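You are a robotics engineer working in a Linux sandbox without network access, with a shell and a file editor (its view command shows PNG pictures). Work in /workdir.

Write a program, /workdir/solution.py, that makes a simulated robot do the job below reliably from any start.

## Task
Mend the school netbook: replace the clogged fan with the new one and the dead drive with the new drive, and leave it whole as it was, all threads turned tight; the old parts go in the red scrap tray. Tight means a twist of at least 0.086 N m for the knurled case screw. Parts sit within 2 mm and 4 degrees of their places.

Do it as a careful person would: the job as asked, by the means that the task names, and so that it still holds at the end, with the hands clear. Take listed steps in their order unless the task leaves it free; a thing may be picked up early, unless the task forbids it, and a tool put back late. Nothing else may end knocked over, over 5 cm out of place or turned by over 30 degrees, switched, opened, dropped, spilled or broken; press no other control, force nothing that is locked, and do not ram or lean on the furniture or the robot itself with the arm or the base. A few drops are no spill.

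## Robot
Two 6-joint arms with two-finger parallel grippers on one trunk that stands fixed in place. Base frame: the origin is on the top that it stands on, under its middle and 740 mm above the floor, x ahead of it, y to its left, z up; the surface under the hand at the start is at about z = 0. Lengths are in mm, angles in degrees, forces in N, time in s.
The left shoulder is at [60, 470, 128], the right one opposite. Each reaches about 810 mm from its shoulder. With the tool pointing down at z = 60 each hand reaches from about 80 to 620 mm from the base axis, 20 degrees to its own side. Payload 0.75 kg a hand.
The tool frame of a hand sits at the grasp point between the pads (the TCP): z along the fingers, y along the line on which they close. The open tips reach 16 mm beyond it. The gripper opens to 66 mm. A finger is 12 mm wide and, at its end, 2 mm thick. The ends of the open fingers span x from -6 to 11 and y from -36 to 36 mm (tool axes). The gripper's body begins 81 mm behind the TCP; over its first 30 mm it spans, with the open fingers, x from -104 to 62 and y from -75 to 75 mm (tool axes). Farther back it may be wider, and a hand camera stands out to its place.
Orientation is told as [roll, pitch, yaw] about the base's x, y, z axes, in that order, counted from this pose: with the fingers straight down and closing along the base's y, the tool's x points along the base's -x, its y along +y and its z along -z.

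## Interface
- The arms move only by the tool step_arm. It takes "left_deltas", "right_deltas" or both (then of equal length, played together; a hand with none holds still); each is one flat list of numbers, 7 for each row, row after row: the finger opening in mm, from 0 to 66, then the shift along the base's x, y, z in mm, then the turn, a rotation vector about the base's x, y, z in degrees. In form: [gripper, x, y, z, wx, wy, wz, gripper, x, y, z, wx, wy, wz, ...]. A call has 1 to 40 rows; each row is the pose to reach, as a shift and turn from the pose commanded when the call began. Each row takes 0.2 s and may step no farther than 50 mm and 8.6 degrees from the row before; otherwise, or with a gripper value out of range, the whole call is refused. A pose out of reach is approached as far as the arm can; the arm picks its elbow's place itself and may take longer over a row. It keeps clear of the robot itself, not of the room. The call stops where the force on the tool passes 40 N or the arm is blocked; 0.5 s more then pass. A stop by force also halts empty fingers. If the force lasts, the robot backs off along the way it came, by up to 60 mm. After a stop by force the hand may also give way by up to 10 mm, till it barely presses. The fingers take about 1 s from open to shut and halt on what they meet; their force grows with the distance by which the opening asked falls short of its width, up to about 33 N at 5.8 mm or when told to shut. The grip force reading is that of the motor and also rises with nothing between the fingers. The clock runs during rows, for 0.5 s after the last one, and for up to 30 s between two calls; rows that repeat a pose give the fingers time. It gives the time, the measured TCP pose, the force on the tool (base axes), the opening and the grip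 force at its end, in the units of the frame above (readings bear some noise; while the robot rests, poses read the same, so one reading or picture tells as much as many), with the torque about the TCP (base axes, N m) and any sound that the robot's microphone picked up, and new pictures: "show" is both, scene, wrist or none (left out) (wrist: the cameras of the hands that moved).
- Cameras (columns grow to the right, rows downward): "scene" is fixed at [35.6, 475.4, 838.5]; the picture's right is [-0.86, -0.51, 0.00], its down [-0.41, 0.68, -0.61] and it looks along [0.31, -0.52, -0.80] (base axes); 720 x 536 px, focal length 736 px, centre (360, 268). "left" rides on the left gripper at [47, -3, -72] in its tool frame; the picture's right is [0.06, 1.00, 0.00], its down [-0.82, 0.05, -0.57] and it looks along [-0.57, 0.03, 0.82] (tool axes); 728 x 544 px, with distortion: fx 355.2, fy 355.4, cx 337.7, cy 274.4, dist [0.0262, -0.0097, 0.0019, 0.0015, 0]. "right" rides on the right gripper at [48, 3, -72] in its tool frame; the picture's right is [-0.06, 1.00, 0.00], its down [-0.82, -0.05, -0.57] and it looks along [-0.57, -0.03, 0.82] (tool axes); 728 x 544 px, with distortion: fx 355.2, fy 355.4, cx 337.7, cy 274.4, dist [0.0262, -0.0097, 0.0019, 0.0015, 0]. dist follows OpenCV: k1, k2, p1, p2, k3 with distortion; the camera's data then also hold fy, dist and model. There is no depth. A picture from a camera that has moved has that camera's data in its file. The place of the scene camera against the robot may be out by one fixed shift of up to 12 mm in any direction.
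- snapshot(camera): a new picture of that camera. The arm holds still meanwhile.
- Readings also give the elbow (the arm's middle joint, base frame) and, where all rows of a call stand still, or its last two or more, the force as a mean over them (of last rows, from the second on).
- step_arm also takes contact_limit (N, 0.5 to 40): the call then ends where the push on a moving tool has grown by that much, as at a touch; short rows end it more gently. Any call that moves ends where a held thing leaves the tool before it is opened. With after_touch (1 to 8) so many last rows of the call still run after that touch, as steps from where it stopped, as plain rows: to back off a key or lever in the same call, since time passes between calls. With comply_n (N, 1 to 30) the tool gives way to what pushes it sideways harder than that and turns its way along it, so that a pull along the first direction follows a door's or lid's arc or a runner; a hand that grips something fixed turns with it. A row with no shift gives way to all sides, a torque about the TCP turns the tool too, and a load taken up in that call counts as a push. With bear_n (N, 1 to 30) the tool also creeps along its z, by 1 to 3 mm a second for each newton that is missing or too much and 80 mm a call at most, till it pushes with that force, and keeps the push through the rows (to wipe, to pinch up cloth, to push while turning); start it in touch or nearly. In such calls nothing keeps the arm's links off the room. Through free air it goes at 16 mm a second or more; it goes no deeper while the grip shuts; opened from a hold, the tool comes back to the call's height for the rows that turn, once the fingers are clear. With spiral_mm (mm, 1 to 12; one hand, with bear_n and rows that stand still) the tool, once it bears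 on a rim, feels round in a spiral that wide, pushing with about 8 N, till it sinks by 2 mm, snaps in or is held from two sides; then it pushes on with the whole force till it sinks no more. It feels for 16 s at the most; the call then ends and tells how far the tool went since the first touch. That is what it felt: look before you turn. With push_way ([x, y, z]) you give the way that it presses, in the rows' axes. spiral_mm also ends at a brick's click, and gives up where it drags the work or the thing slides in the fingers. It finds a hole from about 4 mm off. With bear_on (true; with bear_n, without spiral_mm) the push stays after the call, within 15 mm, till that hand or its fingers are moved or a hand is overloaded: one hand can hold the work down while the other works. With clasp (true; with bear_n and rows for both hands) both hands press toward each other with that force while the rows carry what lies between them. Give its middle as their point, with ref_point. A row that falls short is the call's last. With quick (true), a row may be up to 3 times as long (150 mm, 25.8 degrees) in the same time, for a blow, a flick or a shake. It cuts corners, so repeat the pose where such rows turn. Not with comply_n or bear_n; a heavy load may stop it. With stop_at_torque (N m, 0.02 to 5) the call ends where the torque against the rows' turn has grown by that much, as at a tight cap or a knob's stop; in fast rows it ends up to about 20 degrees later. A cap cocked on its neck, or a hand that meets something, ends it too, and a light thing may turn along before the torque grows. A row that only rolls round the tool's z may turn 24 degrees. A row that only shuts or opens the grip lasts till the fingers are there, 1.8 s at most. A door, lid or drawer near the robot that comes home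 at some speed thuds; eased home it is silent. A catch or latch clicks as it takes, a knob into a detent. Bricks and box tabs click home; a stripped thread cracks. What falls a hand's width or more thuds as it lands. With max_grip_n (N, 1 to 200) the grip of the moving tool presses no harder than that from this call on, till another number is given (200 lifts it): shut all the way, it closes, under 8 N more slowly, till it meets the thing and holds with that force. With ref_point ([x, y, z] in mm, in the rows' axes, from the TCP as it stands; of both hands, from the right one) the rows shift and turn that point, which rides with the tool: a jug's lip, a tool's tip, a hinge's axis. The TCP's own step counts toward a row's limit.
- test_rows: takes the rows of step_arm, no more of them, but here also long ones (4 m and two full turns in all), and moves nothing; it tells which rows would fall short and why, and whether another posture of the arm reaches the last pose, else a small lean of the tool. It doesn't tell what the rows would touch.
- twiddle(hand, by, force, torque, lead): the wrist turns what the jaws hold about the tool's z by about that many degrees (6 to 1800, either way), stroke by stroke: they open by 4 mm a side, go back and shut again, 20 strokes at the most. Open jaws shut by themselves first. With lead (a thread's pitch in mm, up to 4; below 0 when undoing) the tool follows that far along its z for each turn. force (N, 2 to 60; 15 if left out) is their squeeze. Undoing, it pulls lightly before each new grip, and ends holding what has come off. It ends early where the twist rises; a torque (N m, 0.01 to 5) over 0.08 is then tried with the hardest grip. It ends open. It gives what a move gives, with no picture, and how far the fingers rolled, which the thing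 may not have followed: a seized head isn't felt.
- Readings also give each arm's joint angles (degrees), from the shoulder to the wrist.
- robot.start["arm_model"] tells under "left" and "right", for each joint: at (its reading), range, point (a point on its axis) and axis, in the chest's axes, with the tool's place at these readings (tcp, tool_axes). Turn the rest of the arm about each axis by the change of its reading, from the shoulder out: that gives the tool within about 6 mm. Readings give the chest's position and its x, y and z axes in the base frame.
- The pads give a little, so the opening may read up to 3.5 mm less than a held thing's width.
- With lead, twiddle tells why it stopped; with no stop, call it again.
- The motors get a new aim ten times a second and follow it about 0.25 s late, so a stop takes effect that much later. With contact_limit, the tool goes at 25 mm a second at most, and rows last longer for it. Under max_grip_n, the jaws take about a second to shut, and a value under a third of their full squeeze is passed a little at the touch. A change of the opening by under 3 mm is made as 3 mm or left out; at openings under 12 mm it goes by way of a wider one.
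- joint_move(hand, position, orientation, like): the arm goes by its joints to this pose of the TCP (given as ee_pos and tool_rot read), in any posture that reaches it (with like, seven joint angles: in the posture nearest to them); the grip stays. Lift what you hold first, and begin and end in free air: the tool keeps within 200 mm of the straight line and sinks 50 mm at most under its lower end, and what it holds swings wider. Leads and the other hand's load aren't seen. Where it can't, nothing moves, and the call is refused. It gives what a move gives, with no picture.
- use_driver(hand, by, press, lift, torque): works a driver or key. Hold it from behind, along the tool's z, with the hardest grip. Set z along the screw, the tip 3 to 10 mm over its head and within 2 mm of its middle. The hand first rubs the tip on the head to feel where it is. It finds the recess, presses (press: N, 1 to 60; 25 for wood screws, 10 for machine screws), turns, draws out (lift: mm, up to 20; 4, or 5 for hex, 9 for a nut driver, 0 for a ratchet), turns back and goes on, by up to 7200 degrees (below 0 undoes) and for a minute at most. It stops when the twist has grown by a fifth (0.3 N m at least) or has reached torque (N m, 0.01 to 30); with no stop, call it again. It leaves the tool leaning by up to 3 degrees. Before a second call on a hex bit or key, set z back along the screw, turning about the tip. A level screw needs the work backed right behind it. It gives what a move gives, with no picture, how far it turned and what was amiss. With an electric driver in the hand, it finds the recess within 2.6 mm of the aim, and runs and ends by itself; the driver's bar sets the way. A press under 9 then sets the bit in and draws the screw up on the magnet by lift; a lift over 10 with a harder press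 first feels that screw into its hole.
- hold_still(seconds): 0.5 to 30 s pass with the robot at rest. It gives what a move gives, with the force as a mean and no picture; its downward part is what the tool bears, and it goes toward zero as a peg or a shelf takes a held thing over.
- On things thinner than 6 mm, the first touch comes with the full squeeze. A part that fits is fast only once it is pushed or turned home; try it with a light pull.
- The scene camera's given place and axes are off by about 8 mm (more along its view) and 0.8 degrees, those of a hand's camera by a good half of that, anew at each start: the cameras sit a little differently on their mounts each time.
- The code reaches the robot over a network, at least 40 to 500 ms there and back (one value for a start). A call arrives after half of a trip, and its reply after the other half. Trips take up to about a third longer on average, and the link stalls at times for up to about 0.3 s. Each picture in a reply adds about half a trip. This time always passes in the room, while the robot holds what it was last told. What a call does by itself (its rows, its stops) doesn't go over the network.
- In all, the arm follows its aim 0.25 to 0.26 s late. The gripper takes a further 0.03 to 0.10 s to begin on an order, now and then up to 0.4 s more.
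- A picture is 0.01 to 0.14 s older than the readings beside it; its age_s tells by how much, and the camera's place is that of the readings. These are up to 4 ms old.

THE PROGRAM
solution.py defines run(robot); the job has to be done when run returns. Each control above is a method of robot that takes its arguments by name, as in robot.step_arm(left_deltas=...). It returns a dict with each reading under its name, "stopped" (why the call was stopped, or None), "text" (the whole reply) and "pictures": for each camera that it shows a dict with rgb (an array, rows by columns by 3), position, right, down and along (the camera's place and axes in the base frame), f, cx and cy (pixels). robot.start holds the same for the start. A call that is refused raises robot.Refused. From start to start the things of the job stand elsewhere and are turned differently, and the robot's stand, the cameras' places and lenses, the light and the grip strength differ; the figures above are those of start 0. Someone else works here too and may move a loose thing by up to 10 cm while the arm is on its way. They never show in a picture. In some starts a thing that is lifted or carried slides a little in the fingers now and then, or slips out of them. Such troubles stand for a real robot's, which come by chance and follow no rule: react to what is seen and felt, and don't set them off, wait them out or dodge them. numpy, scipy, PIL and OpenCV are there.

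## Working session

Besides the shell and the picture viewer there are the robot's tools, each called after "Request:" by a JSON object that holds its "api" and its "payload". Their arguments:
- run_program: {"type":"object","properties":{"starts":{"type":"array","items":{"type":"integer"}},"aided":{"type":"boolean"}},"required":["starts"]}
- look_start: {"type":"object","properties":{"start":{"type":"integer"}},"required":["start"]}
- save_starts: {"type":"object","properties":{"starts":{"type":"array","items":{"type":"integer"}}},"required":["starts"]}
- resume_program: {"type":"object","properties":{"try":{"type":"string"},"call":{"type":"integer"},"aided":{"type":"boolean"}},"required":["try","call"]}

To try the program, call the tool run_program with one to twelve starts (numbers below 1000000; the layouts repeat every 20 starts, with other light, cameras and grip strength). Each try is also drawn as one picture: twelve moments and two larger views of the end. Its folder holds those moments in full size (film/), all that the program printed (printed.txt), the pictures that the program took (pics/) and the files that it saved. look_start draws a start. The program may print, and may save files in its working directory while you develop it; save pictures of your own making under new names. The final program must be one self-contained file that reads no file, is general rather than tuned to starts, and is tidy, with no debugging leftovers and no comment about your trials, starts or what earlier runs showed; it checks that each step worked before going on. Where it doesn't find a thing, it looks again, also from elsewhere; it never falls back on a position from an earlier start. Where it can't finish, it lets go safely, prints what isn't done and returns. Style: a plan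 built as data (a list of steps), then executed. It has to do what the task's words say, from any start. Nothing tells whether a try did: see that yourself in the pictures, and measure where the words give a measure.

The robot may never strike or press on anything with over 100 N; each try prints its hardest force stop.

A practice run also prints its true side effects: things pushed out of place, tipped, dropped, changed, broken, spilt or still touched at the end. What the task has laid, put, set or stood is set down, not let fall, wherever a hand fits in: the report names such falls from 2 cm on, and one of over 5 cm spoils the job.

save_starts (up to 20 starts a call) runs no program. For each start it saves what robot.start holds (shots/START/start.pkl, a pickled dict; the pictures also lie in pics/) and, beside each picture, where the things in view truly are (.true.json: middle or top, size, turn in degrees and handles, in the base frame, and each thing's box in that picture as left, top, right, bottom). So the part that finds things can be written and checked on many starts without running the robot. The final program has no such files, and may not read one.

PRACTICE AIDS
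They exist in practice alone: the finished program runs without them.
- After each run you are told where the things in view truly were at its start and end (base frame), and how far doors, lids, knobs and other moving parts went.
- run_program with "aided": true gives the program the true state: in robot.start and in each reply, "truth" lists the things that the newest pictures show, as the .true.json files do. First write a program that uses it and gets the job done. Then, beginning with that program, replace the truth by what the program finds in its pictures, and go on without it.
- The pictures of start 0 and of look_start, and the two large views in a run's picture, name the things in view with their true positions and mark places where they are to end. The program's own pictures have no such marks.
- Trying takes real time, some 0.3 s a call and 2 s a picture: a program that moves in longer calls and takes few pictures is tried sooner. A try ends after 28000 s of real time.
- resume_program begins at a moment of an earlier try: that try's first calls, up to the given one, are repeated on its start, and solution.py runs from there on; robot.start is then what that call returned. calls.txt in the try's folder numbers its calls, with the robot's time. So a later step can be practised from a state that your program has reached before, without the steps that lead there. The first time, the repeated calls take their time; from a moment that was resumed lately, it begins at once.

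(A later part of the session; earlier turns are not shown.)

View /workdir/v/a.png

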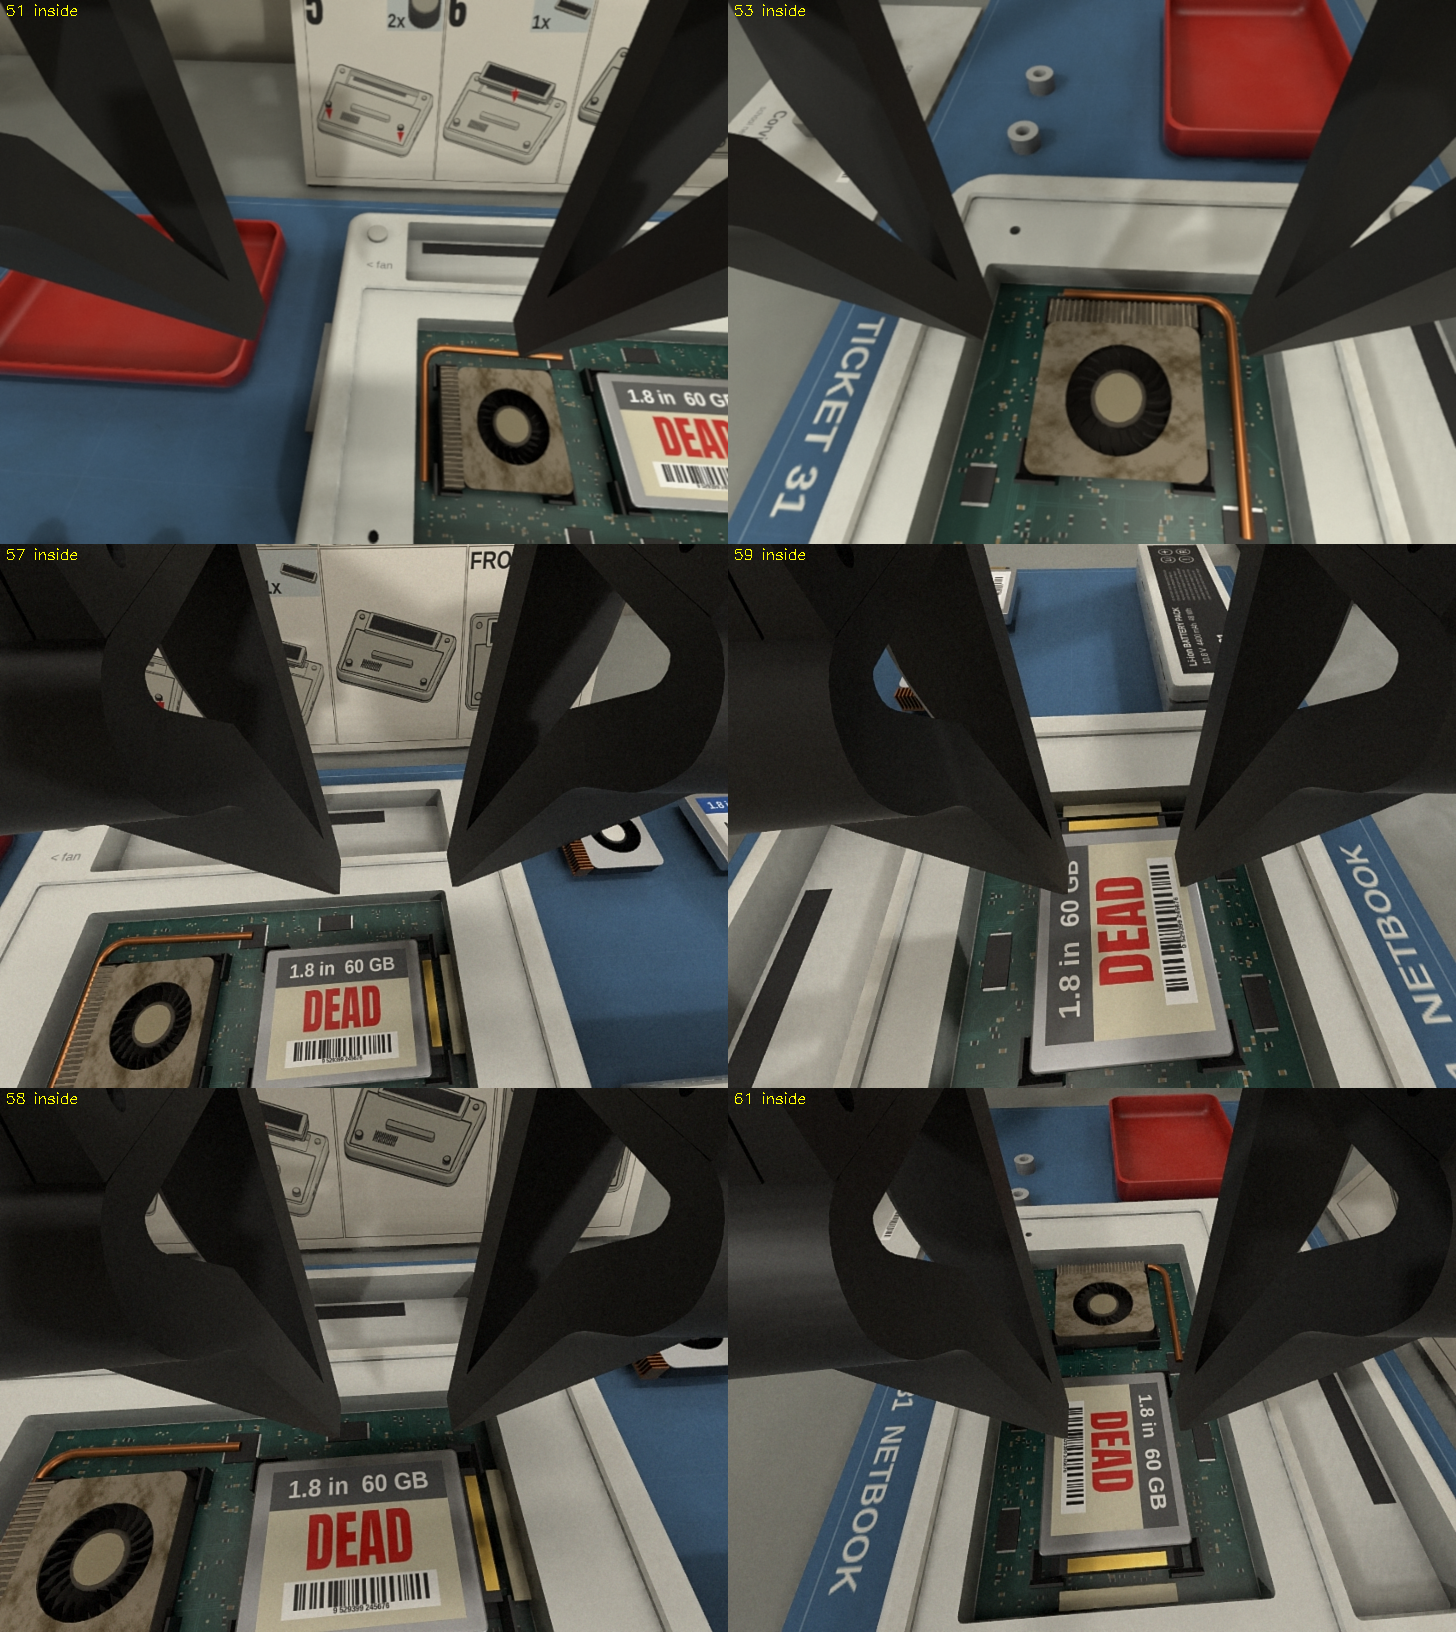

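View /workdir/runs/010_start1/film.png

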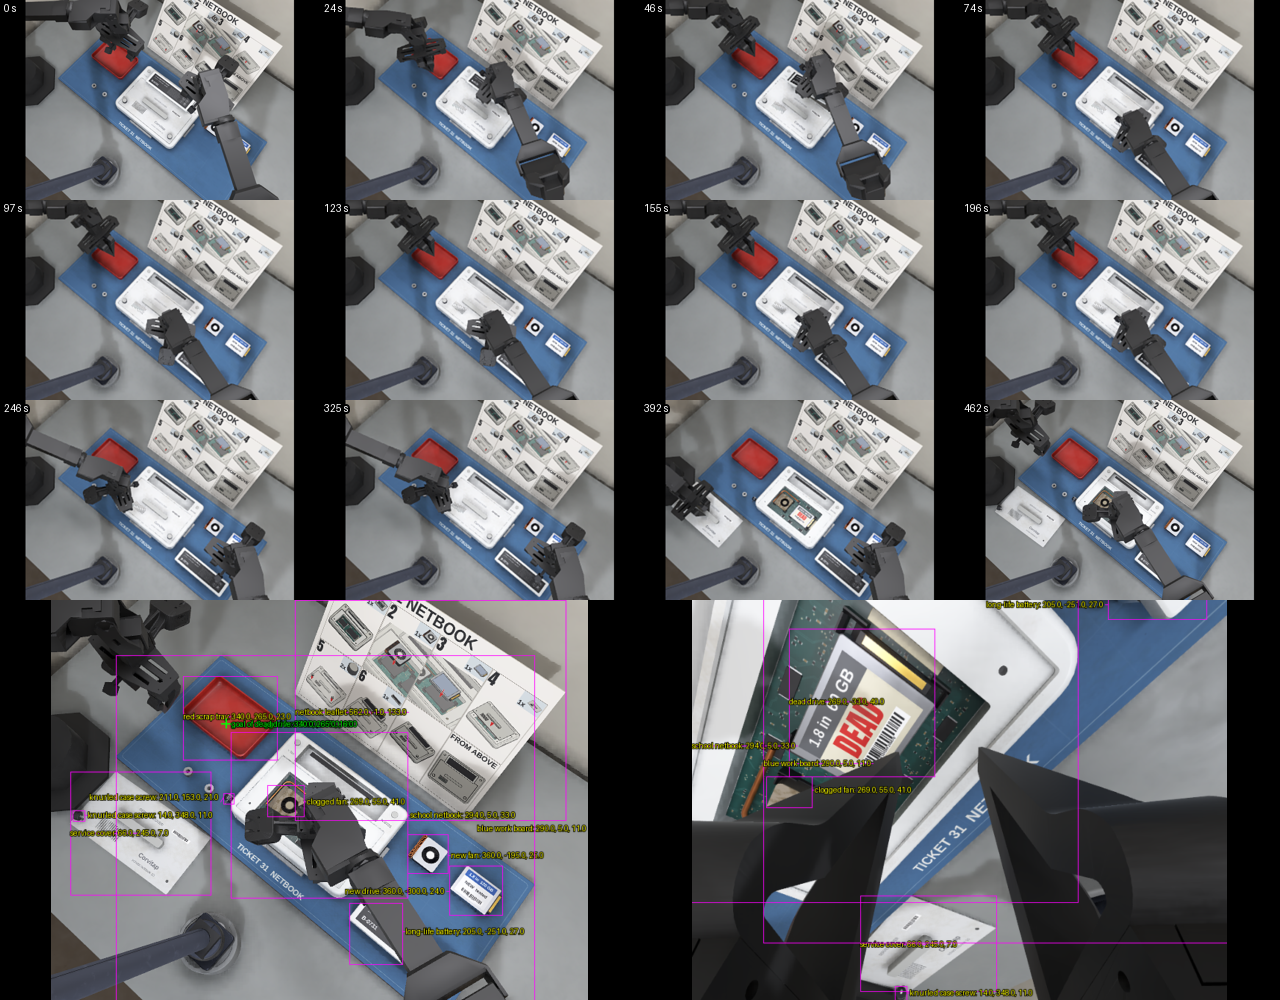

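```bash
cd /workdir && wc -l src/*.py dev/*.py && cat src/10_geom.py src/20_vision.py
```

```text
   81 src/10_geom.py
  208 src/20_vision.py
   50 src/30_model.py
  293 src/40_arm.py
   32 dev/ba.py
   37 dev/base0.py
   25 dev/e1.py
   35 dev/e2.py
   38 dev/f1.py
   30 dev/f2.py
   33 dev/f3.py
   54 dev/f4.py
   10 dev/k1.py
   16 dev/k10.py
   28 dev/k11.py
   17 dev/k12.py
   52 dev/k2.py
   16 dev/k3.py
   10 dev/k4.py
   15 dev/k5.py
   22 dev/k6.py
   23 dev/k7.py
    7 dev/k8.py
    7 dev/k9.py
   17 dev/kin.py
   42 dev/lib.py
   21 dev/m1.py
   12 dev/m2.py
   41 dev/m3.py
   19 dev/mont.py
    8 dev/t1.py
    9 dev/v1.py
   60 dev/x0.py
   33 dev/x1.py
   24 dev/x2.py
   46 dev/x3.py
   39 dev/x4.py
   49 dev/x5.py
   62 dev/x6.py
 1621 total
import itertools

import cv2
import numpy as np
from scipy.ndimage import gaussian_filter1d, maximum_filter1d
from scipy.spatial.transform import Rotation

# ---------------------------------------------------------------- geometry
# Poses are 4x4 matrices in mm. A twist is [shift in mm, rotation vector in degrees].

DOWN = np.diag([-1.0, 1.0, -1.0])


def turn(vector):
    return Rotation.from_rotvec(np.radians(np.asarray(vector, float))).as_matrix()


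def turn_vector(matrix):
    return np.degrees(Rotation.from_matrix(matrix).as_rotvec())


def pose(position=(0, 0, 0), matrix=None):
    result = np.eye(4)
    result[:3, 3] = position
    if matrix is not None:
        result[:3, :3] = matrix
    return result


def flat(x, y, z=0.0, yaw=0.0):
    return pose((x, y, z), turn((0, 0, yaw)))


def inv(a):
    return pose(-a[:3, :3].T @ a[:3, 3], a[:3, :3].T)


def moved(a, points):
    return np.asarray(points, float) @ a[:3, :3].T + a[:3, 3]


def from_twist(twist):
    return pose(twist[:3], turn(twist[3:]))


def to_twist(a):
    return np.r_[a[:3, 3], turn_vector(a[:3, :3])]


def heading(a):
    return np.degrees(np.arctan2(a[1, 0], a[0, 0]))


def tilt(a):
    return np.degrees(np.arccos(np.clip(a[2, 2], -1, 1)))


def wrap(angle, period=360.0):
    return (angle + period / 2) % period - period / 2


def skew(v):
    return np.array([[0, -v[2], v[1]], [v[2], 0, -v[0]], [-v[1], v[0], 0.0]])


def adjoint(a):
    """Carries a twist from the frame a into the frame in which a is given."""
    result = np.zeros((6, 6))
    result[:3, :3] = result[3:, 3:] = a[:3, :3]
    result[:3, 3:] = skew(a[:3, 3]) @ a[:3, :3] * np.pi / 180
    return result


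def spread(shift, angle, frame=None):
    """Covariance of a twist with these standard deviations in the given frame."""
    cov = np.diag(np.r_[np.broadcast_to(shift, 3), np.broadcast_to(angle, 3)].astype(float) ** 2)
    return cov if frame is None else carried(cov, frame)


def carried(cov, frame):
    return adjoint(frame) @ cov @ adjoint(frame).T


# ---------------------------------------------------------------- fitting outlines to pictures
# An outline is an array with a row for each sample: point, tangent, kind, slack in mm.
# Seen from above, what the kind names lies on the left of the tangent.

LIGHT, DARK, BLUE, RED, GREEN, GROOVE, STRIPE, ANY = range(8)


def line(a, b, kind, slack=0.1, step=3.0):
    a, b = np.array(a, float), np.array(b, float)
    length = np.linalg.norm(b - a)
    count = max(1, int(length / step))
    rows = np.empty((count, 8))
    rows[:, :3] = a + np.outer((np.arange(count) + 0.5) / count, b - a)
    rows[:, 3:] = [*(b - a) / length, kind, slack]
    return rows


def box(x0, x1, y0, y1, z, kind, slack=0.1, step=3.0, corner=1.0, sides="nrfl"):
    """A level rectangle with the kind inside; its sides are near, right, far and left."""
    ends = {"n": ((x0, y1 - corner), (x0, y0 + corner)), "r": ((x0 + corner, y0), (x1 - corner, y0)),
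            "f": ((x1, y0 + corner), (x1, y1 - corner)), "l": ((x1 - corner, y1), (x0 + corner, y1))}
    return np.vstack([line((*ends[s][0], z), (*ends[s][1], z), kind, slack, step) for s in sides])


def ring(x, y, z, radius, kind, slack=0.1, count=20):
    angle = np.arange(count) * 2 * np.pi / count
    c, s, one = np.cos(angle), np.sin(angle), np.ones(count)
    return np.c_[x + radius * c, y + radius * s, z * one, -s, c, 0 * one, kind * one, slack * one]


def placed(a, outline):
    return np.c_[moved(a, outline[:, :3]), outline[:, 3:6] @ a[:3, :3].T, outline[:, 6:]]


class View:
    """One picture, with its lens and a mask of what hides the work."""

    def __init__(self, picture):
        self.rgb = np.asarray(picture["rgb"])[..., :3]
        self.focal = np.array([picture["f"], picture.get("fy", picture["f"])], float)
        self.centre = np.array([picture["cx"], picture["cy"]], float) - 0.5
        self.dist = np.array(picture.get("dist", np.zeros(5)), float)
        self.told = pose(picture["position"], Rotation.from_matrix(
            np.c_[picture["right"], picture["down"], picture["along"]]).as_matrix())
        self.smooth = cv2.GaussianBlur(self.rgb.astype(np.float32), (0, 0), 0.6)
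        self.hidden = np.zeros(self.rgb.shape[:2], np.uint8)

    def project(self, points):
        xy = points[..., :2] / np.maximum(points[..., 2:], 1.0)
        xy = np.clip(xy, -1.8, 1.8)
        x, y = xy[..., 0], xy[..., 1]
        k1, k2, p1, p2, k3 = self.dist
        r2 = x * x + y * y
        radial = 1 + r2 * (k1 + r2 * (k2 + r2 * k3))
        bent = np.stack([x * radial + 2 * p1 * x * y + p2 * (r2 + 2 * x * x),
                         y * radial + p1 * (r2 + 2 * y * y) + 2 * p2 * x * y], -1)
        return bent * self.focal + self.centre

    def rays(self, pixels):
        matrix = np.array([[self.focal[0], 0, self.centre[0]], [0, self.focal[1], self.centre[1]], [0, 0, 1]])
        xy = cv2.undistortPoints(np.asarray(pixels, float).reshape(-1, 1, 2), matrix, self.dist)[:, 0]
        return np.c_[xy, np.ones(len(xy))]

    def sample(self, pixels, image=None):
        pixels = pixels.astype(np.float32)
        return cv2.remap(self.smooth if image is None else image, pixels[..., 0], pixels[..., 1],
                         cv2.INTER_LINEAR, borderMode=cv2.BORDER_REPLICATE)

    def clear(self, pixels):
        rows, cols = self.hidden.shape
        u, v = np.rint(pixels[..., 0]).astype(int), np.rint(pixels[..., 1]).astype(int)
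        inside = (u > 1) & (u < cols - 2) & (v > 1) & (v < rows - 2)
        return inside & (self.hidden[np.clip(v, 0, rows - 1), np.clip(u, 0, cols - 1)] == 0)

    def silhouette(self, points, margin):
        """Mask of a convex body, given by points in the camera's frame."""
        mask = np.zeros_like(self.hidden)
        i, j = np.triu_indices(len(points), 1)
        share = np.linspace(0, 1, 12)[:, None, None]
        cloud = (points[i] * share + points[j] * (1 - share)).reshape(-1, 3)
        cloud = cloud[cloud[:, 2] > 5]
        if len(cloud) > 2:
            hull = cv2.convexHull(np.rint(self.project(cloud)).astype(np.int32))
            cv2.fillConvexPoly(mask, hull, 1)
            cv2.polylines(mask, [hull], True, 1, max(1, 2 * margin))
        return mask

    def plan(self, camera, xs, ys, z):
        """The level plane at height z, resampled on a grid; and where it is seen."""
        grid = np.stack(np.meshgrid(xs, ys, [z], indexing="ij"), -1)[:, :, 0]
        local = moved(inv(camera), grid)
        pixels = self.project(local)
        return self.sample(pixels), self.clear(pixels) & (local[..., 2] > 10)


def across(view, outline, at):
    """Where the samples show, their left-hand normals, and how these pixels move with a twist."""
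    points = outline[:, :3]
    local = moved(at, points)
    pixels = view.project(local)
    slope = np.stack([(view.project(local + 0.05 * axis) - pixels) / 0.05 for axis in at[:3, :3].T], -1)
    tangent = np.einsum("nij,nj->ni", slope, outline[:, 3:6])
    tangent /= np.linalg.norm(tangent, axis=1, keepdims=True) + 1e-9
    normal = np.c_[tangent[:, 1], -tangent[:, 0]]
    shift = np.einsum("ni,nij->nj", normal, slope)
    usable = (local[:, 2] > 15) & (np.abs(local[:, :2]).max(1) < 1.3 * local[:, 2]) & view.clear(pixels)
    return pixels, normal, np.c_[shift, np.cross(points, shift) * np.pi / 180], usable


def responses(view, kinds, pixels, normal, reach):
    """How much each spot along each normal looks like the sample's kind of edge."""
    pad = 5
    offsets = np.arange(-reach - pad, reach + pad + 1)
    spots = pixels[:, None] + offsets[None, :, None] * normal[:, None]
    along = np.c_[normal[:, 1], -normal[:, 0]][:, None]
    rgb = sum(view.sample(spots + k * along) for k in (-2, -1, 0, 1, 2)) / 5
    grey = rgb.mean(-1)
    level = gaussian_filter1d(grey, 2.5, axis=1) + 25
    red, green, blue = rgb.transpose(2, 0, 1)
    channel = np.select([kinds[:, None] == k for k in (DARK, BLUE, RED, GREEN)],
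                        [-grey, blue - red, 0.7 * (red - green), 1.5 * (green - red)], grey)
    result = gaussian_filter1d(channel, 0.8, axis=1, order=1) / level
    bend = gaussian_filter1d(grey, 1.1, axis=1, order=2) / level
    slope = gaussian_filter1d(grey, 1.1, axis=1, order=1) / level
    result[kinds == GROOVE] = (2 * bend - 0.7 * np.abs(slope))[kinds == GROOVE]
    result[kinds == STRIPE] = (-4 * bend - 1.4 * np.abs(slope))[kinds == STRIPE]
    result[kinds == ANY] = np.abs(result[kinds == ANY])
    clear = maximum_filter1d((~view.clear(spots)).astype(np.uint8), 5, axis=1) == 0
    return np.where(clear, result, 0)[:, pad:-pad], clear[:, pad:-pad]


def search(view, outline, at, cov, rng):
    """The twist, within the given spread, that lays the outline on the most edges."""
    pixels, normal, jacobian, usable = across(view, outline, at)
    usable = np.flatnonzero(usable)
    if len(usable) < 6:
        return np.zeros(6)
    usable = usable[np.linspace(0, len(usable) - 1, min(len(usable), 260)).astype(int)]
    root = np.linalg.cholesky(cov + 1e-9 * np.eye(6))
    moves = jacobian[usable] @ root
    width = np.median(np.linalg.norm(moves, axis=1))
    reach = int(np.clip(3.5 * width + 4, 6, 110))
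    strength, clear = responses(view, outline[usable, 6], pixels[usable], normal[usable], reach)
    peaks = np.where(strength >= maximum_filter1d(strength, 3, axis=1), np.clip(strength / 0.06, 0, 1), 0)
    offsets = np.arange(-reach, reach + 1)
    distance2 = (offsets[:, None] - offsets[None]) ** 2.0
    index = np.arange(len(usable))
    guesses, blur = rng.standard_normal((2500, 6)) * 1.1, max(width / 3, 1.2)
    guesses[0] = 0
    scale = np.linalg.inv(np.eye(6) + moves.T @ moves / len(usable) / blur ** 2)
    while True:
        field = (peaks[:, None, :] * np.exp(-distance2 / (2 * blur ** 2)).astype(np.float32)).max(-1)
        field = np.where(clear, field, 0.3)
        landed = np.clip(np.rint(guesses @ moves.T).astype(int) + reach, 0, 2 * reach)
        score = field[index, landed].mean(1) - 0.004 * (guesses ** 2).sum(1)
        best = guesses[np.argsort(-score)[:40]]
        if blur <= 1.2:
            return root @ best[0]
        blur = max(blur * 0.7, 1.19)
        scale = np.linalg.inv(4 * np.eye(6) + 6 * moves.T @ moves / len(usable) / blur ** 2)
        guesses = np.vstack([best, np.repeat(best, 40, 0)
                             + rng.standard_normal((1600, 6)) @ np.linalg.cholesky(scale).T])


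def matches(view, outline, at, reach):
    """Offsets of the nearest fitting edges, their Jacobians and deviations; and how many could show."""
    pixels, normal, jacobian, usable = across(view, outline, at)
    index = np.flatnonzero(usable)
    if not len(index):
        return index, np.zeros(0), np.zeros((0, 6)), np.zeros(0), 0
    strength, clear = responses(view, outline[index, 6], pixels[index], normal[index], reach + 1)
    before, here, after = strength[:, :-2], strength[:, 1:-1], strength[:, 2:]
    offsets = np.arange(-reach, reach + 1)
    peak = (here >= before) & (here > after) & (here > 0.018) & clear[:, :-2] & clear[:, 2:]
    best = np.argmax(peak * np.sqrt(np.abs(here)) * np.exp(-0.5 * (offsets / (0.6 * reach)) ** 2), axis=1)
    rows = np.arange(len(index))
    a, b, c = before[rows, best], here[rows, best], after[rows, best]
    found = peak[rows, best]
    offset = offsets[best] + 0.5 * (a - c) / np.minimum(a - 2 * b + c, -1e-9)
    per_mm = np.linalg.norm(jacobian[index, :3], axis=1)
    deviation = np.sqrt(0.25 ** 2 + (0.012 / np.maximum(b, 0.01)) ** 2 + (outline[index, 7] * per_mm) ** 2)
    return index[found], offset[found], jacobian[index[found]], deviation[found], int(clear[:, reach + 1].sum())


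class Fit:
    """An outline laid on a picture: its pose in the camera's frame, and how well it is known."""

    def __init__(self, view, outline, guess, cov, coarse=True):
        rng = np.random.default_rng(0)
        self.at = guess
        if coarse:
            for share in (1.0, 0.09):
                self.at = self.at @ from_twist(search(view, outline, self.at, cov * share, rng))
        prior = np.linalg.inv(cov + 1e-9 * np.eye(6))
        for reach in (6, 4, 3, 3):
            index, offset, jacobian, deviation, self.shown = matches(view, outline, self.at, reach)
            step, away = np.zeros(6), to_twist(inv(guess) @ self.at)
            for soften in (reach / 2, reach / 3, 1, 1):
                misfit = (offset - jacobian @ step) / deviation
                weight = 1 / (1 + (misfit / (1.5 * soften)) ** 2) ** 2 / deviation ** 2 / 5
                self.information = jacobian.T @ (weight[:, None] * jacobian)
                step = np.linalg.solve(self.information + prior, jacobian.T @ (weight * offset) - prior @ away)
            self.at = self.at @ from_twist(step)
        self.agreeing = index[np.abs(offset - jacobian @ step) < 2.5 * deviation]
        self.share = len(self.agreeing) / max(self.shown, 1)
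        self.cov = np.linalg.inv(self.information + prior)
```

```bash
cd /workdir && cat src/30_model.py src/40_arm.py
```

```text
# ---------------------------------------------------------------- the gripper as its camera sees it

TIP = 15.2


def finger_edges(width, side):
    """Near edge, tip and far edge of one finger's silhouette, as functions of the tool's z."""
    def near(z):
        return np.array([9.26 + 0.208 * (11 - z), side * (width / 2 + 3.79 + 0.43 * (11 - z)), z])

    def far(z):
        return np.array([-2.8 - 0.362 * (11 - z), side * (width / 2 + 0.31 + 0.1 * (11 - z)), z])

    def tip(x):
        return np.array([x, side * (width / 2 - 0.07), TIP])
    return near, tip, far


def finger_outline(width):
    rows = []
    for side in (-1, 1):
        near, tip, far = finger_edges(width, side)
        for a, b, step in ((near(-17), near(10), 1.5), (tip(7), tip(0), 0.5), (far(10), far(-40), 2.0)):
            rows.append(line(a, b, DARK, 0.02, step) if side > 0 else line(b, a, DARK, 0.02, step))
    return np.vstack(rows)


def finger_mask(view, tool, width):
    mask = np.zeros_like(view.hidden)
    for side in (-1, 1):
        near, tip, far = finger_edges(width, side)
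        out = np.array([0, side * 90.0, 0])
        corners = np.array([near(-31) + out, near(-31), near(TIP), tip(8.4), tip(-1.3), far(-75), far(-75) + out])
        rim = np.vstack([np.linspace(a, b, 12) for a, b in zip(corners, np.roll(corners, -1, 0))])
        polygon = np.rint(view.project(moved(tool, rim))).astype(np.int32)
        cv2.fillPoly(mask, [polygon], 1)
        cv2.polylines(mask, [polygon], True, 1, 5)
    return mask


def behind(eye, points, frame, bounds):
    """Which points a box, given by its bounds in a frame, hides from the eye."""
    eye, points = moved(inv(frame), eye), moved(inv(frame), points)
    way = points - eye
    way = np.where(np.abs(way) < 1e-6, 1e-6, way)
    hits = (np.reshape(bounds, (3, 2)).T[:, None] - eye) / way
    enter, leave = hits.min(0).max(1), hits.max(0).min(1)
    return (enter < leave) & (leave > 0) & (enter < 1 - 2.5 / np.linalg.norm(way, axis=1))


# ---------------------------------------------------------------- the arms

JOINTS = [0, 1, 3, 4, 5, 6]
STIFFNESS = np.array([0.75, 4.6, 3.96, 0.18, 0.65, 0.18])
SCATTER = np.array([0.07, 0.08, 0.08, 0.08, 0.08, 0.15])
FINGERTIPS = (3.5, 0.0, TIP)
OPEN = 66.0


class Trouble(Exception):
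    """A step did not work out."""


def difference(a, b):
    """Shift and turn that take pose b to pose a."""
    return np.r_[a[:3, 3] - b[:3, 3], turn_vector(a[:3, :3] @ b[:3, :3].T)]


def shifted(a, x=0.0, y=0.0, z=0.0):
    return pose((x, y, z)) @ a


class Arm:
    """The joint chain as it is told, and its true form as the hand's pictures reveal it.

    The true form has a small twist at the base and at each link, and one more at the tool that
    holds only near the last picture. A Kalman filter keeps these twists.
    """

    def __init__(self, model, chest):
        frames = [chest @ pose(model["point"][0])]
        for j in JOINTS:
            z = np.array(model["axis"][j]) / np.linalg.norm(model["axis"][j])
            x = np.cross(z, np.eye(3)[np.argmin(np.abs(z))])
            x /= np.linalg.norm(x)
            frames.append(chest @ pose(model["point"][j], np.c_[x, np.cross(z, x), z]))
        tool = chest @ pose(model["tcp"], Rotation.from_matrix(np.array(model["tool_axes"]).T).as_matrix())
        self.links = [frames[0]] + [inv(a) @ b for a, b in zip(frames, frames[1:] + [tool])]
        self.zero = np.array(model["at"])[JOINTS]
        self.limits = np.array(model["range"])[JOINTS]
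        self.base = np.eye(4)
        self.twists = np.zeros((8, 6))
        sigma = np.tile([0.35, 0.35, 0.35, 0.07, 0.07, 0.07], (8, 1))
        sigma[0] = [12, 12, 3, 0.5, 0.5, 1.5]
        sigma[1:7, 5] = [0.4, 0.4, 0.4, 3, 3, 3]
        self.local = sigma[7] ** 2
        self.cov = np.diag(sigma.ravel() ** 2)
        self.bends = [np.eye(4)] * 8
        self.spin = np.sign(frames[-1][:3, 2] @ tool[:3, 2])

    def chain(self, angles, true):
        """The frames of the base, the six joints and the tool."""
        frames, at = [], self.base if true else np.eye(4)
        for k, link in enumerate(self.links):
            at = at @ link
            if 1 <= k <= 6:
                angle = np.radians(angles[k - 1] - self.zero[k - 1])
                c, s = np.cos(angle), np.sin(angle)
                at = at @ np.array([[c, -s, 0, 0], [s, c, 0, 0], [0, 0, 1, 0], [0, 0, 0, 1]])
            if true:
                at = at @ self.bends[k]
            frames.append(at)
        return frames

    def tool(self, angles, true=True):
        return self.chain(angles, true)[-1]

    def solve(self, goal, angles, true=True):
        """Joint angles near the given ones for this pose, or None."""
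        angles = np.array(angles, float)
        for _ in range(40):
            frames = np.array(self.chain(angles, true))
            error = difference(goal, frames[-1])
            if np.abs(error).max() < 0.005:
                return angles
            axes, levers = frames[1:7, :3, 2], frames[-1, :3, 3] - frames[1:7, :3, 3]
            jacobian = np.vstack([np.cross(axes, levers).T * np.pi / 180, axes.T])
            step = np.linalg.lstsq(jacobian, error, rcond=1e-4)[0]
            angles += step * min(1, 20 / np.abs(step).max())
        return None

    def posture(self, goal):
        """The joint angles with the elbow up and the wrist unflipped that give this pose, or None."""
        way = [p[:2, 3] - (self.base @ self.links[0])[:2, 3] for p in (self.tool(self.zero), goal)]
        swing = wrap(np.degrees(np.arctan2(way[1][1], way[1][0]) - np.arctan2(way[0][1], way[0][0])))
        guess = np.array([self.zero[0] + swing * self.spin, 15, 90, 0, 75, 0])
        relative = self.tool(guess)[:3, :3].T @ goal[:3, :3]
        guess[5] = self.spin * np.degrees(np.arctan2(relative[1, 0] - relative[0, 1], relative[0, 0] + relative[1, 1]))
        angles = self.solve(goal, guess)
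        if angles is not None:
            angles[5] = wrap(angles[5])
        return angles

    def effect(self, angles, point):
        """Shift of a point of the tool, and turn of the tool, for a degree of each joint."""
        frames = np.array(self.chain(angles, True))
        axes, levers = frames[1:7, :3, 2], moved(frames[-1], point) - frames[1:7, :3, 3]
        return np.vstack([np.cross(axes, levers).T * np.pi / 180, axes.T])

    def reach(self, angles):
        return np.linalg.norm(self.tool(angles, False)[:2, 3] - self.links[0][:2, 3])

    def stiction(self, angles):
        """How far each command has to lead its joint before the joint follows."""
        return np.array([0.28, 0.0016 * max(self.reach(angles), 300), 0.48, 0.12, 0.1, 0.35])

    def order(self, angles):
        """The pose to ask for so that the arm, sagging under its own weight, aims at these angles."""
        return self.tool(angles - np.array([0, 0.0022 * self.reach(angles), 0.55, 0, 0, 0]), False)

    def sensitivity(self, angles):
        frames = self.chain(angles, True)
        return np.hstack([adjoint(inv(frames[-1]) @ frame) for frame in frames])

    def doubt(self, angles):
        """Covariance of the tool's pose, in the tool's frame."""
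        jacobian = self.sensitivity(angles)
        return jacobian @ self.cov @ jacobian.T

    def learn(self, angles, seen, information):
        """Takes in a sighting of the tool's pose, whose information matrix is in the tool's frame."""
        before = self.twists.ravel().copy()
        for _ in range(3):
            jacobian = self.sensitivity(angles)
            miss = to_twist(inv(self.tool(angles)) @ seen) + jacobian @ (self.twists.ravel() - before)
            gain = self.cov @ jacobian.T @ np.linalg.solve(
                np.eye(6) + information @ jacobian @ self.cov @ jacobian.T, information)
            self.twists = (before + gain @ miss).reshape(8, 6)
            self.bends = [from_twist(twist) for twist in self.twists]
        self.cov = self.cov - gain @ jacobian @ self.cov
        self.cov = (self.cov + self.cov.T) / 2

    def fade(self, keep):
        self.twists[7] *= keep
        self.bends[7] = from_twist(self.twists[7])
        self.cov[42:] *= keep
        self.cov[:, 42:] *= keep
        self.cov[42:, 42:] += np.diag(self.local) * (1 - keep ** 2)


class Hand:
    """Moves one hand through true poses in the netbook's frame, making up for the joints' stiction.

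    The lead is how far each joint's command lies ahead of the joint.
    """

    def __init__(self, robot, name):
        self.robot, self.name = robot, name
        self.side = 1 if name == "left" else -1
        start = robot.start
        self.arm = Arm(start["arm_model"][name], pose(start["chest position"], np.array(start["chest axes"]).T))
        self.angles = self.arm.zero
        self.lead = np.zeros(6)
        self.grip = OPEN
        self.held = None
        self.read(start)
        self.mount = inv(self.arm.tool(self.angles, False)) @ View(start["pictures"][name]).told

    @property
    def at(self):
        return self.arm.tool(self.angles)

    def read(self, reply):
        name = self.name
        self.reply = reply
        told = pose(reply[name + "_ee_pos"],
                    Rotation.from_euler("xyz", reply[name + "_tool_rot"], degrees=True).as_matrix() @ DOWN)
        coarse = np.array(reply[name + "_joint angles"])[JOINTS]
        fine = self.arm.solve(told, coarse, False)
        angles = coarse if fine is None else fine
        self.arm.fade(0.9 * np.exp(-np.abs(angles - self.angles).max() / 10))
        self.angles = angles
        self.width = reply[name + "_width"]
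        self.force = np.array(reply[name + "_ft_force"])

    def call(self, control, **arguments):
        try:
            self.read(getattr(self.robot, control)(**arguments))
        except self.robot.Refused as refusal:
            raise Trouble(f"the {self.name} hand's {control} was refused: {refusal}") from refusal
        return self.reply

    def told_way(self, way):
        """A direction of the netbook's frame in the axes in which the robot takes its orders."""
        return self.arm.tool(self.angles, False)[:3, :3] @ self.at[:3, :3].T @ np.asarray(way, float)

    def play(self, commands, loaded=False, **options):
        """One call through these commanded joint angles. Tells why it was stopped, if it was."""
        origin = self.arm.order(self.angles + self.lead)
        rows = [[self.grip, *difference(self.arm.order(command), origin)] for command in commands]
        reply = self.call("step_arm", **{self.name + "_deltas": np.ravel(rows).round(3).tolist()}, **options)
        self.lead = np.zeros(6) if reply["stopped"] else commands[-1] - self.angles
        if not loaded:
            self.lead = self.free_lead()
        return reply["stopped"]

    def free_lead(self):
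        stiction = self.arm.stiction(self.angles)
        return np.clip(self.lead, -stiction, stiction)

    def easing(self, command):
        """Commands in short steps from the present one to this one, which is then held."""
        begin = self.angles + self.lead
        way = difference(self.arm.tool(command, False), self.arm.tool(begin, False))
        count = int(max(np.linalg.norm(way[:3]) / 12, np.linalg.norm(way[3:]) / 4)) + 1
        return [begin + (command - begin) * min(k / count, 1) for k in range(1, count + 2)]

    def move(self, *goals, pace=30.0, rest=1, **options):
        """Straight lines through these poses, rolling the way that the wrist has room for; pace is in mm a row."""
        commands, at, angles, lead = [], self.at, self.angles, self.free_lead()
        for goal in goals:
            relative = at[:3, :3].T @ goal[:3, :3]
            roll = np.degrees(np.arctan2(relative[1, 0] - relative[0, 1], relative[0, 0] + relative[1, 1]))
            end = self.arm.posture(goal)
            if end is not None:
                roll += 360 * np.round((end[5] - angles[5]) * self.arm.spin / 360 - roll / 360)
            lean = turn_vector(relative @ turn((0, 0, -roll)))
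            shift = goal[:3, 3] - at[:3, 3]
            count = int(np.ceil(max(np.linalg.norm(shift) / pace, np.hypot(np.linalg.norm(lean), roll) / 6.5, 0.01)))
            for share in np.arange(1, count + 1) / count:
                station = self.arm.solve(
                    pose(at[:3, 3] + share * shift, at[:3, :3] @ turn(share * lean) @ turn((0, 0, share * roll))), angles)
                if station is None:
                    raise Trouble(f"the {self.name} hand can't reach {goal[:3, 3].round()}")
                step = station - angles
                lead = lead + (np.sign(step) * self.arm.stiction(station) - lead) * np.clip(np.abs(step) / 0.1, 0, 1) ** 2
                angles = station
                commands.append(station + lead)
            at = goal
        commands = self.easing(commands[0])[:-1] + commands[1:] + commands[-1:] * rest if np.abs(
            self.lead - self.free_lead()).max() > 0.3 else commands + commands[-1:] * rest
        while len(commands) > 40:
            if self.play(commands[:24], loaded=True):
                return self.reply["stopped"]
            commands = commands[24:]
        return self.play(commands, **options)

    def fingers(self, opening, rows=2, **options):
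        self.grip = float(opening)
        self.call("step_arm", **{self.name + "_deltas": [self.grip, 0, 0, 0, 0, 0, 0] * rows}, **options)

    def relax(self):
        """Takes the leads back, so that the hand neither presses nor creeps."""
        self.play(self.easing(self.angles))

    def miss(self, goal, point=FINGERTIPS):
        """The shift of a point of the tool, and the turn, that would take the tool to the goal."""
        at = self.at
        return np.r_[moved(goal, point) - moved(at, point), difference(goal, at)[3:]]

    def nudge(self, goal, point, tolerance):
        """One small step, made with those joints that bring the most gain for their scatter."""
        effect = self.arm.effect(self.angles, point) / tolerance[:, None]
        wanted = self.miss(goal, point) / tolerance
        lead, stiction = self.free_lead(), self.arm.stiction(self.angles)
        choices = []
        for used in itertools.product((0, 1), repeat=6):
            step = np.linalg.lstsq(effect * used, wanted, rcond=1e-6)[0] * used
            scatter = (SCATTER ** 2 + (0.1 * (np.sign(step) * stiction - lead)) ** 2) * used
            choices.append((((effect @ step - wanted) ** 2).sum() + 0.7 * (effect ** 2 @ scatter).sum(), step))
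        step = min(choices[1:], key=lambda choice: choice[0])[1]
        return self.play(self.easing(self.angles + step + np.where(step != 0, np.sign(step) * stiction, 0.7 * lead)))

    def settle(self, goal, point=FINGERTIPS, aside=0.7, height=1.2, lean=1.0, twist=0.8, tries=14):
        """Corrects until a point of the tool is where it would be at the goal."""
        tolerance = np.array([aside, aside, height, lean, lean, twist])
        for count in range(tries + 1):
            miss = self.miss(goal, point) / tolerance
            worst = max(np.hypot(*miss[:2]), abs(miss[2]), np.hypot(*miss[3:5]), abs(miss[5]))
            if worst < 1 + 0.1 * max(0, count - tries / 2):
                return True
            far = np.abs(self.miss(goal, point)[:3]).max() > 6
            if count == tries or (self.move(goal, pace=10) if far else self.nudge(goal, point, tolerance)):
                return False

    def strain(self, force, point=FINGERTIPS):
        """The leads with which a point of the tool exerts this force, the joints' stiction overcome."""
        lead = self.arm.effect(self.angles, point)[:3].T @ force * 0.18 / np.pi / STIFFNESS
        return lead + self.arm.stiction(self.angles) * np.clip(lead / 0.1, -1, 1)

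    def exert(self, force, about=None, point=FINGERTIPS):
        """Pushes with this force on what the tool touches; it stays so until the hand is moved."""
        angles = self.angles if about is None else self.arm.solve(about, self.angles)
        return self.play(self.easing(angles + self.strain(np.asarray(force, float), point)), loaded=True)

    def roll(self, by, advance=0.0, step=20.0, **options):
        """Turns the tool about its own z, clockwise as the wrist sees it, while it advances along it."""
        count = int(np.ceil(abs(by) / step))
        axis = self.arm.order(self.angles + self.lead)[:3, 2]
        rows = [[self.grip, *axis * advance * min(k / count, 1), *axis * by * min(k / count, 1)] for k in range(1, count + 2)]
        return self.call("step_arm", **{self.name + "_deltas": np.ravel(rows).round(4).tolist()}, **options)["stopped"]
```

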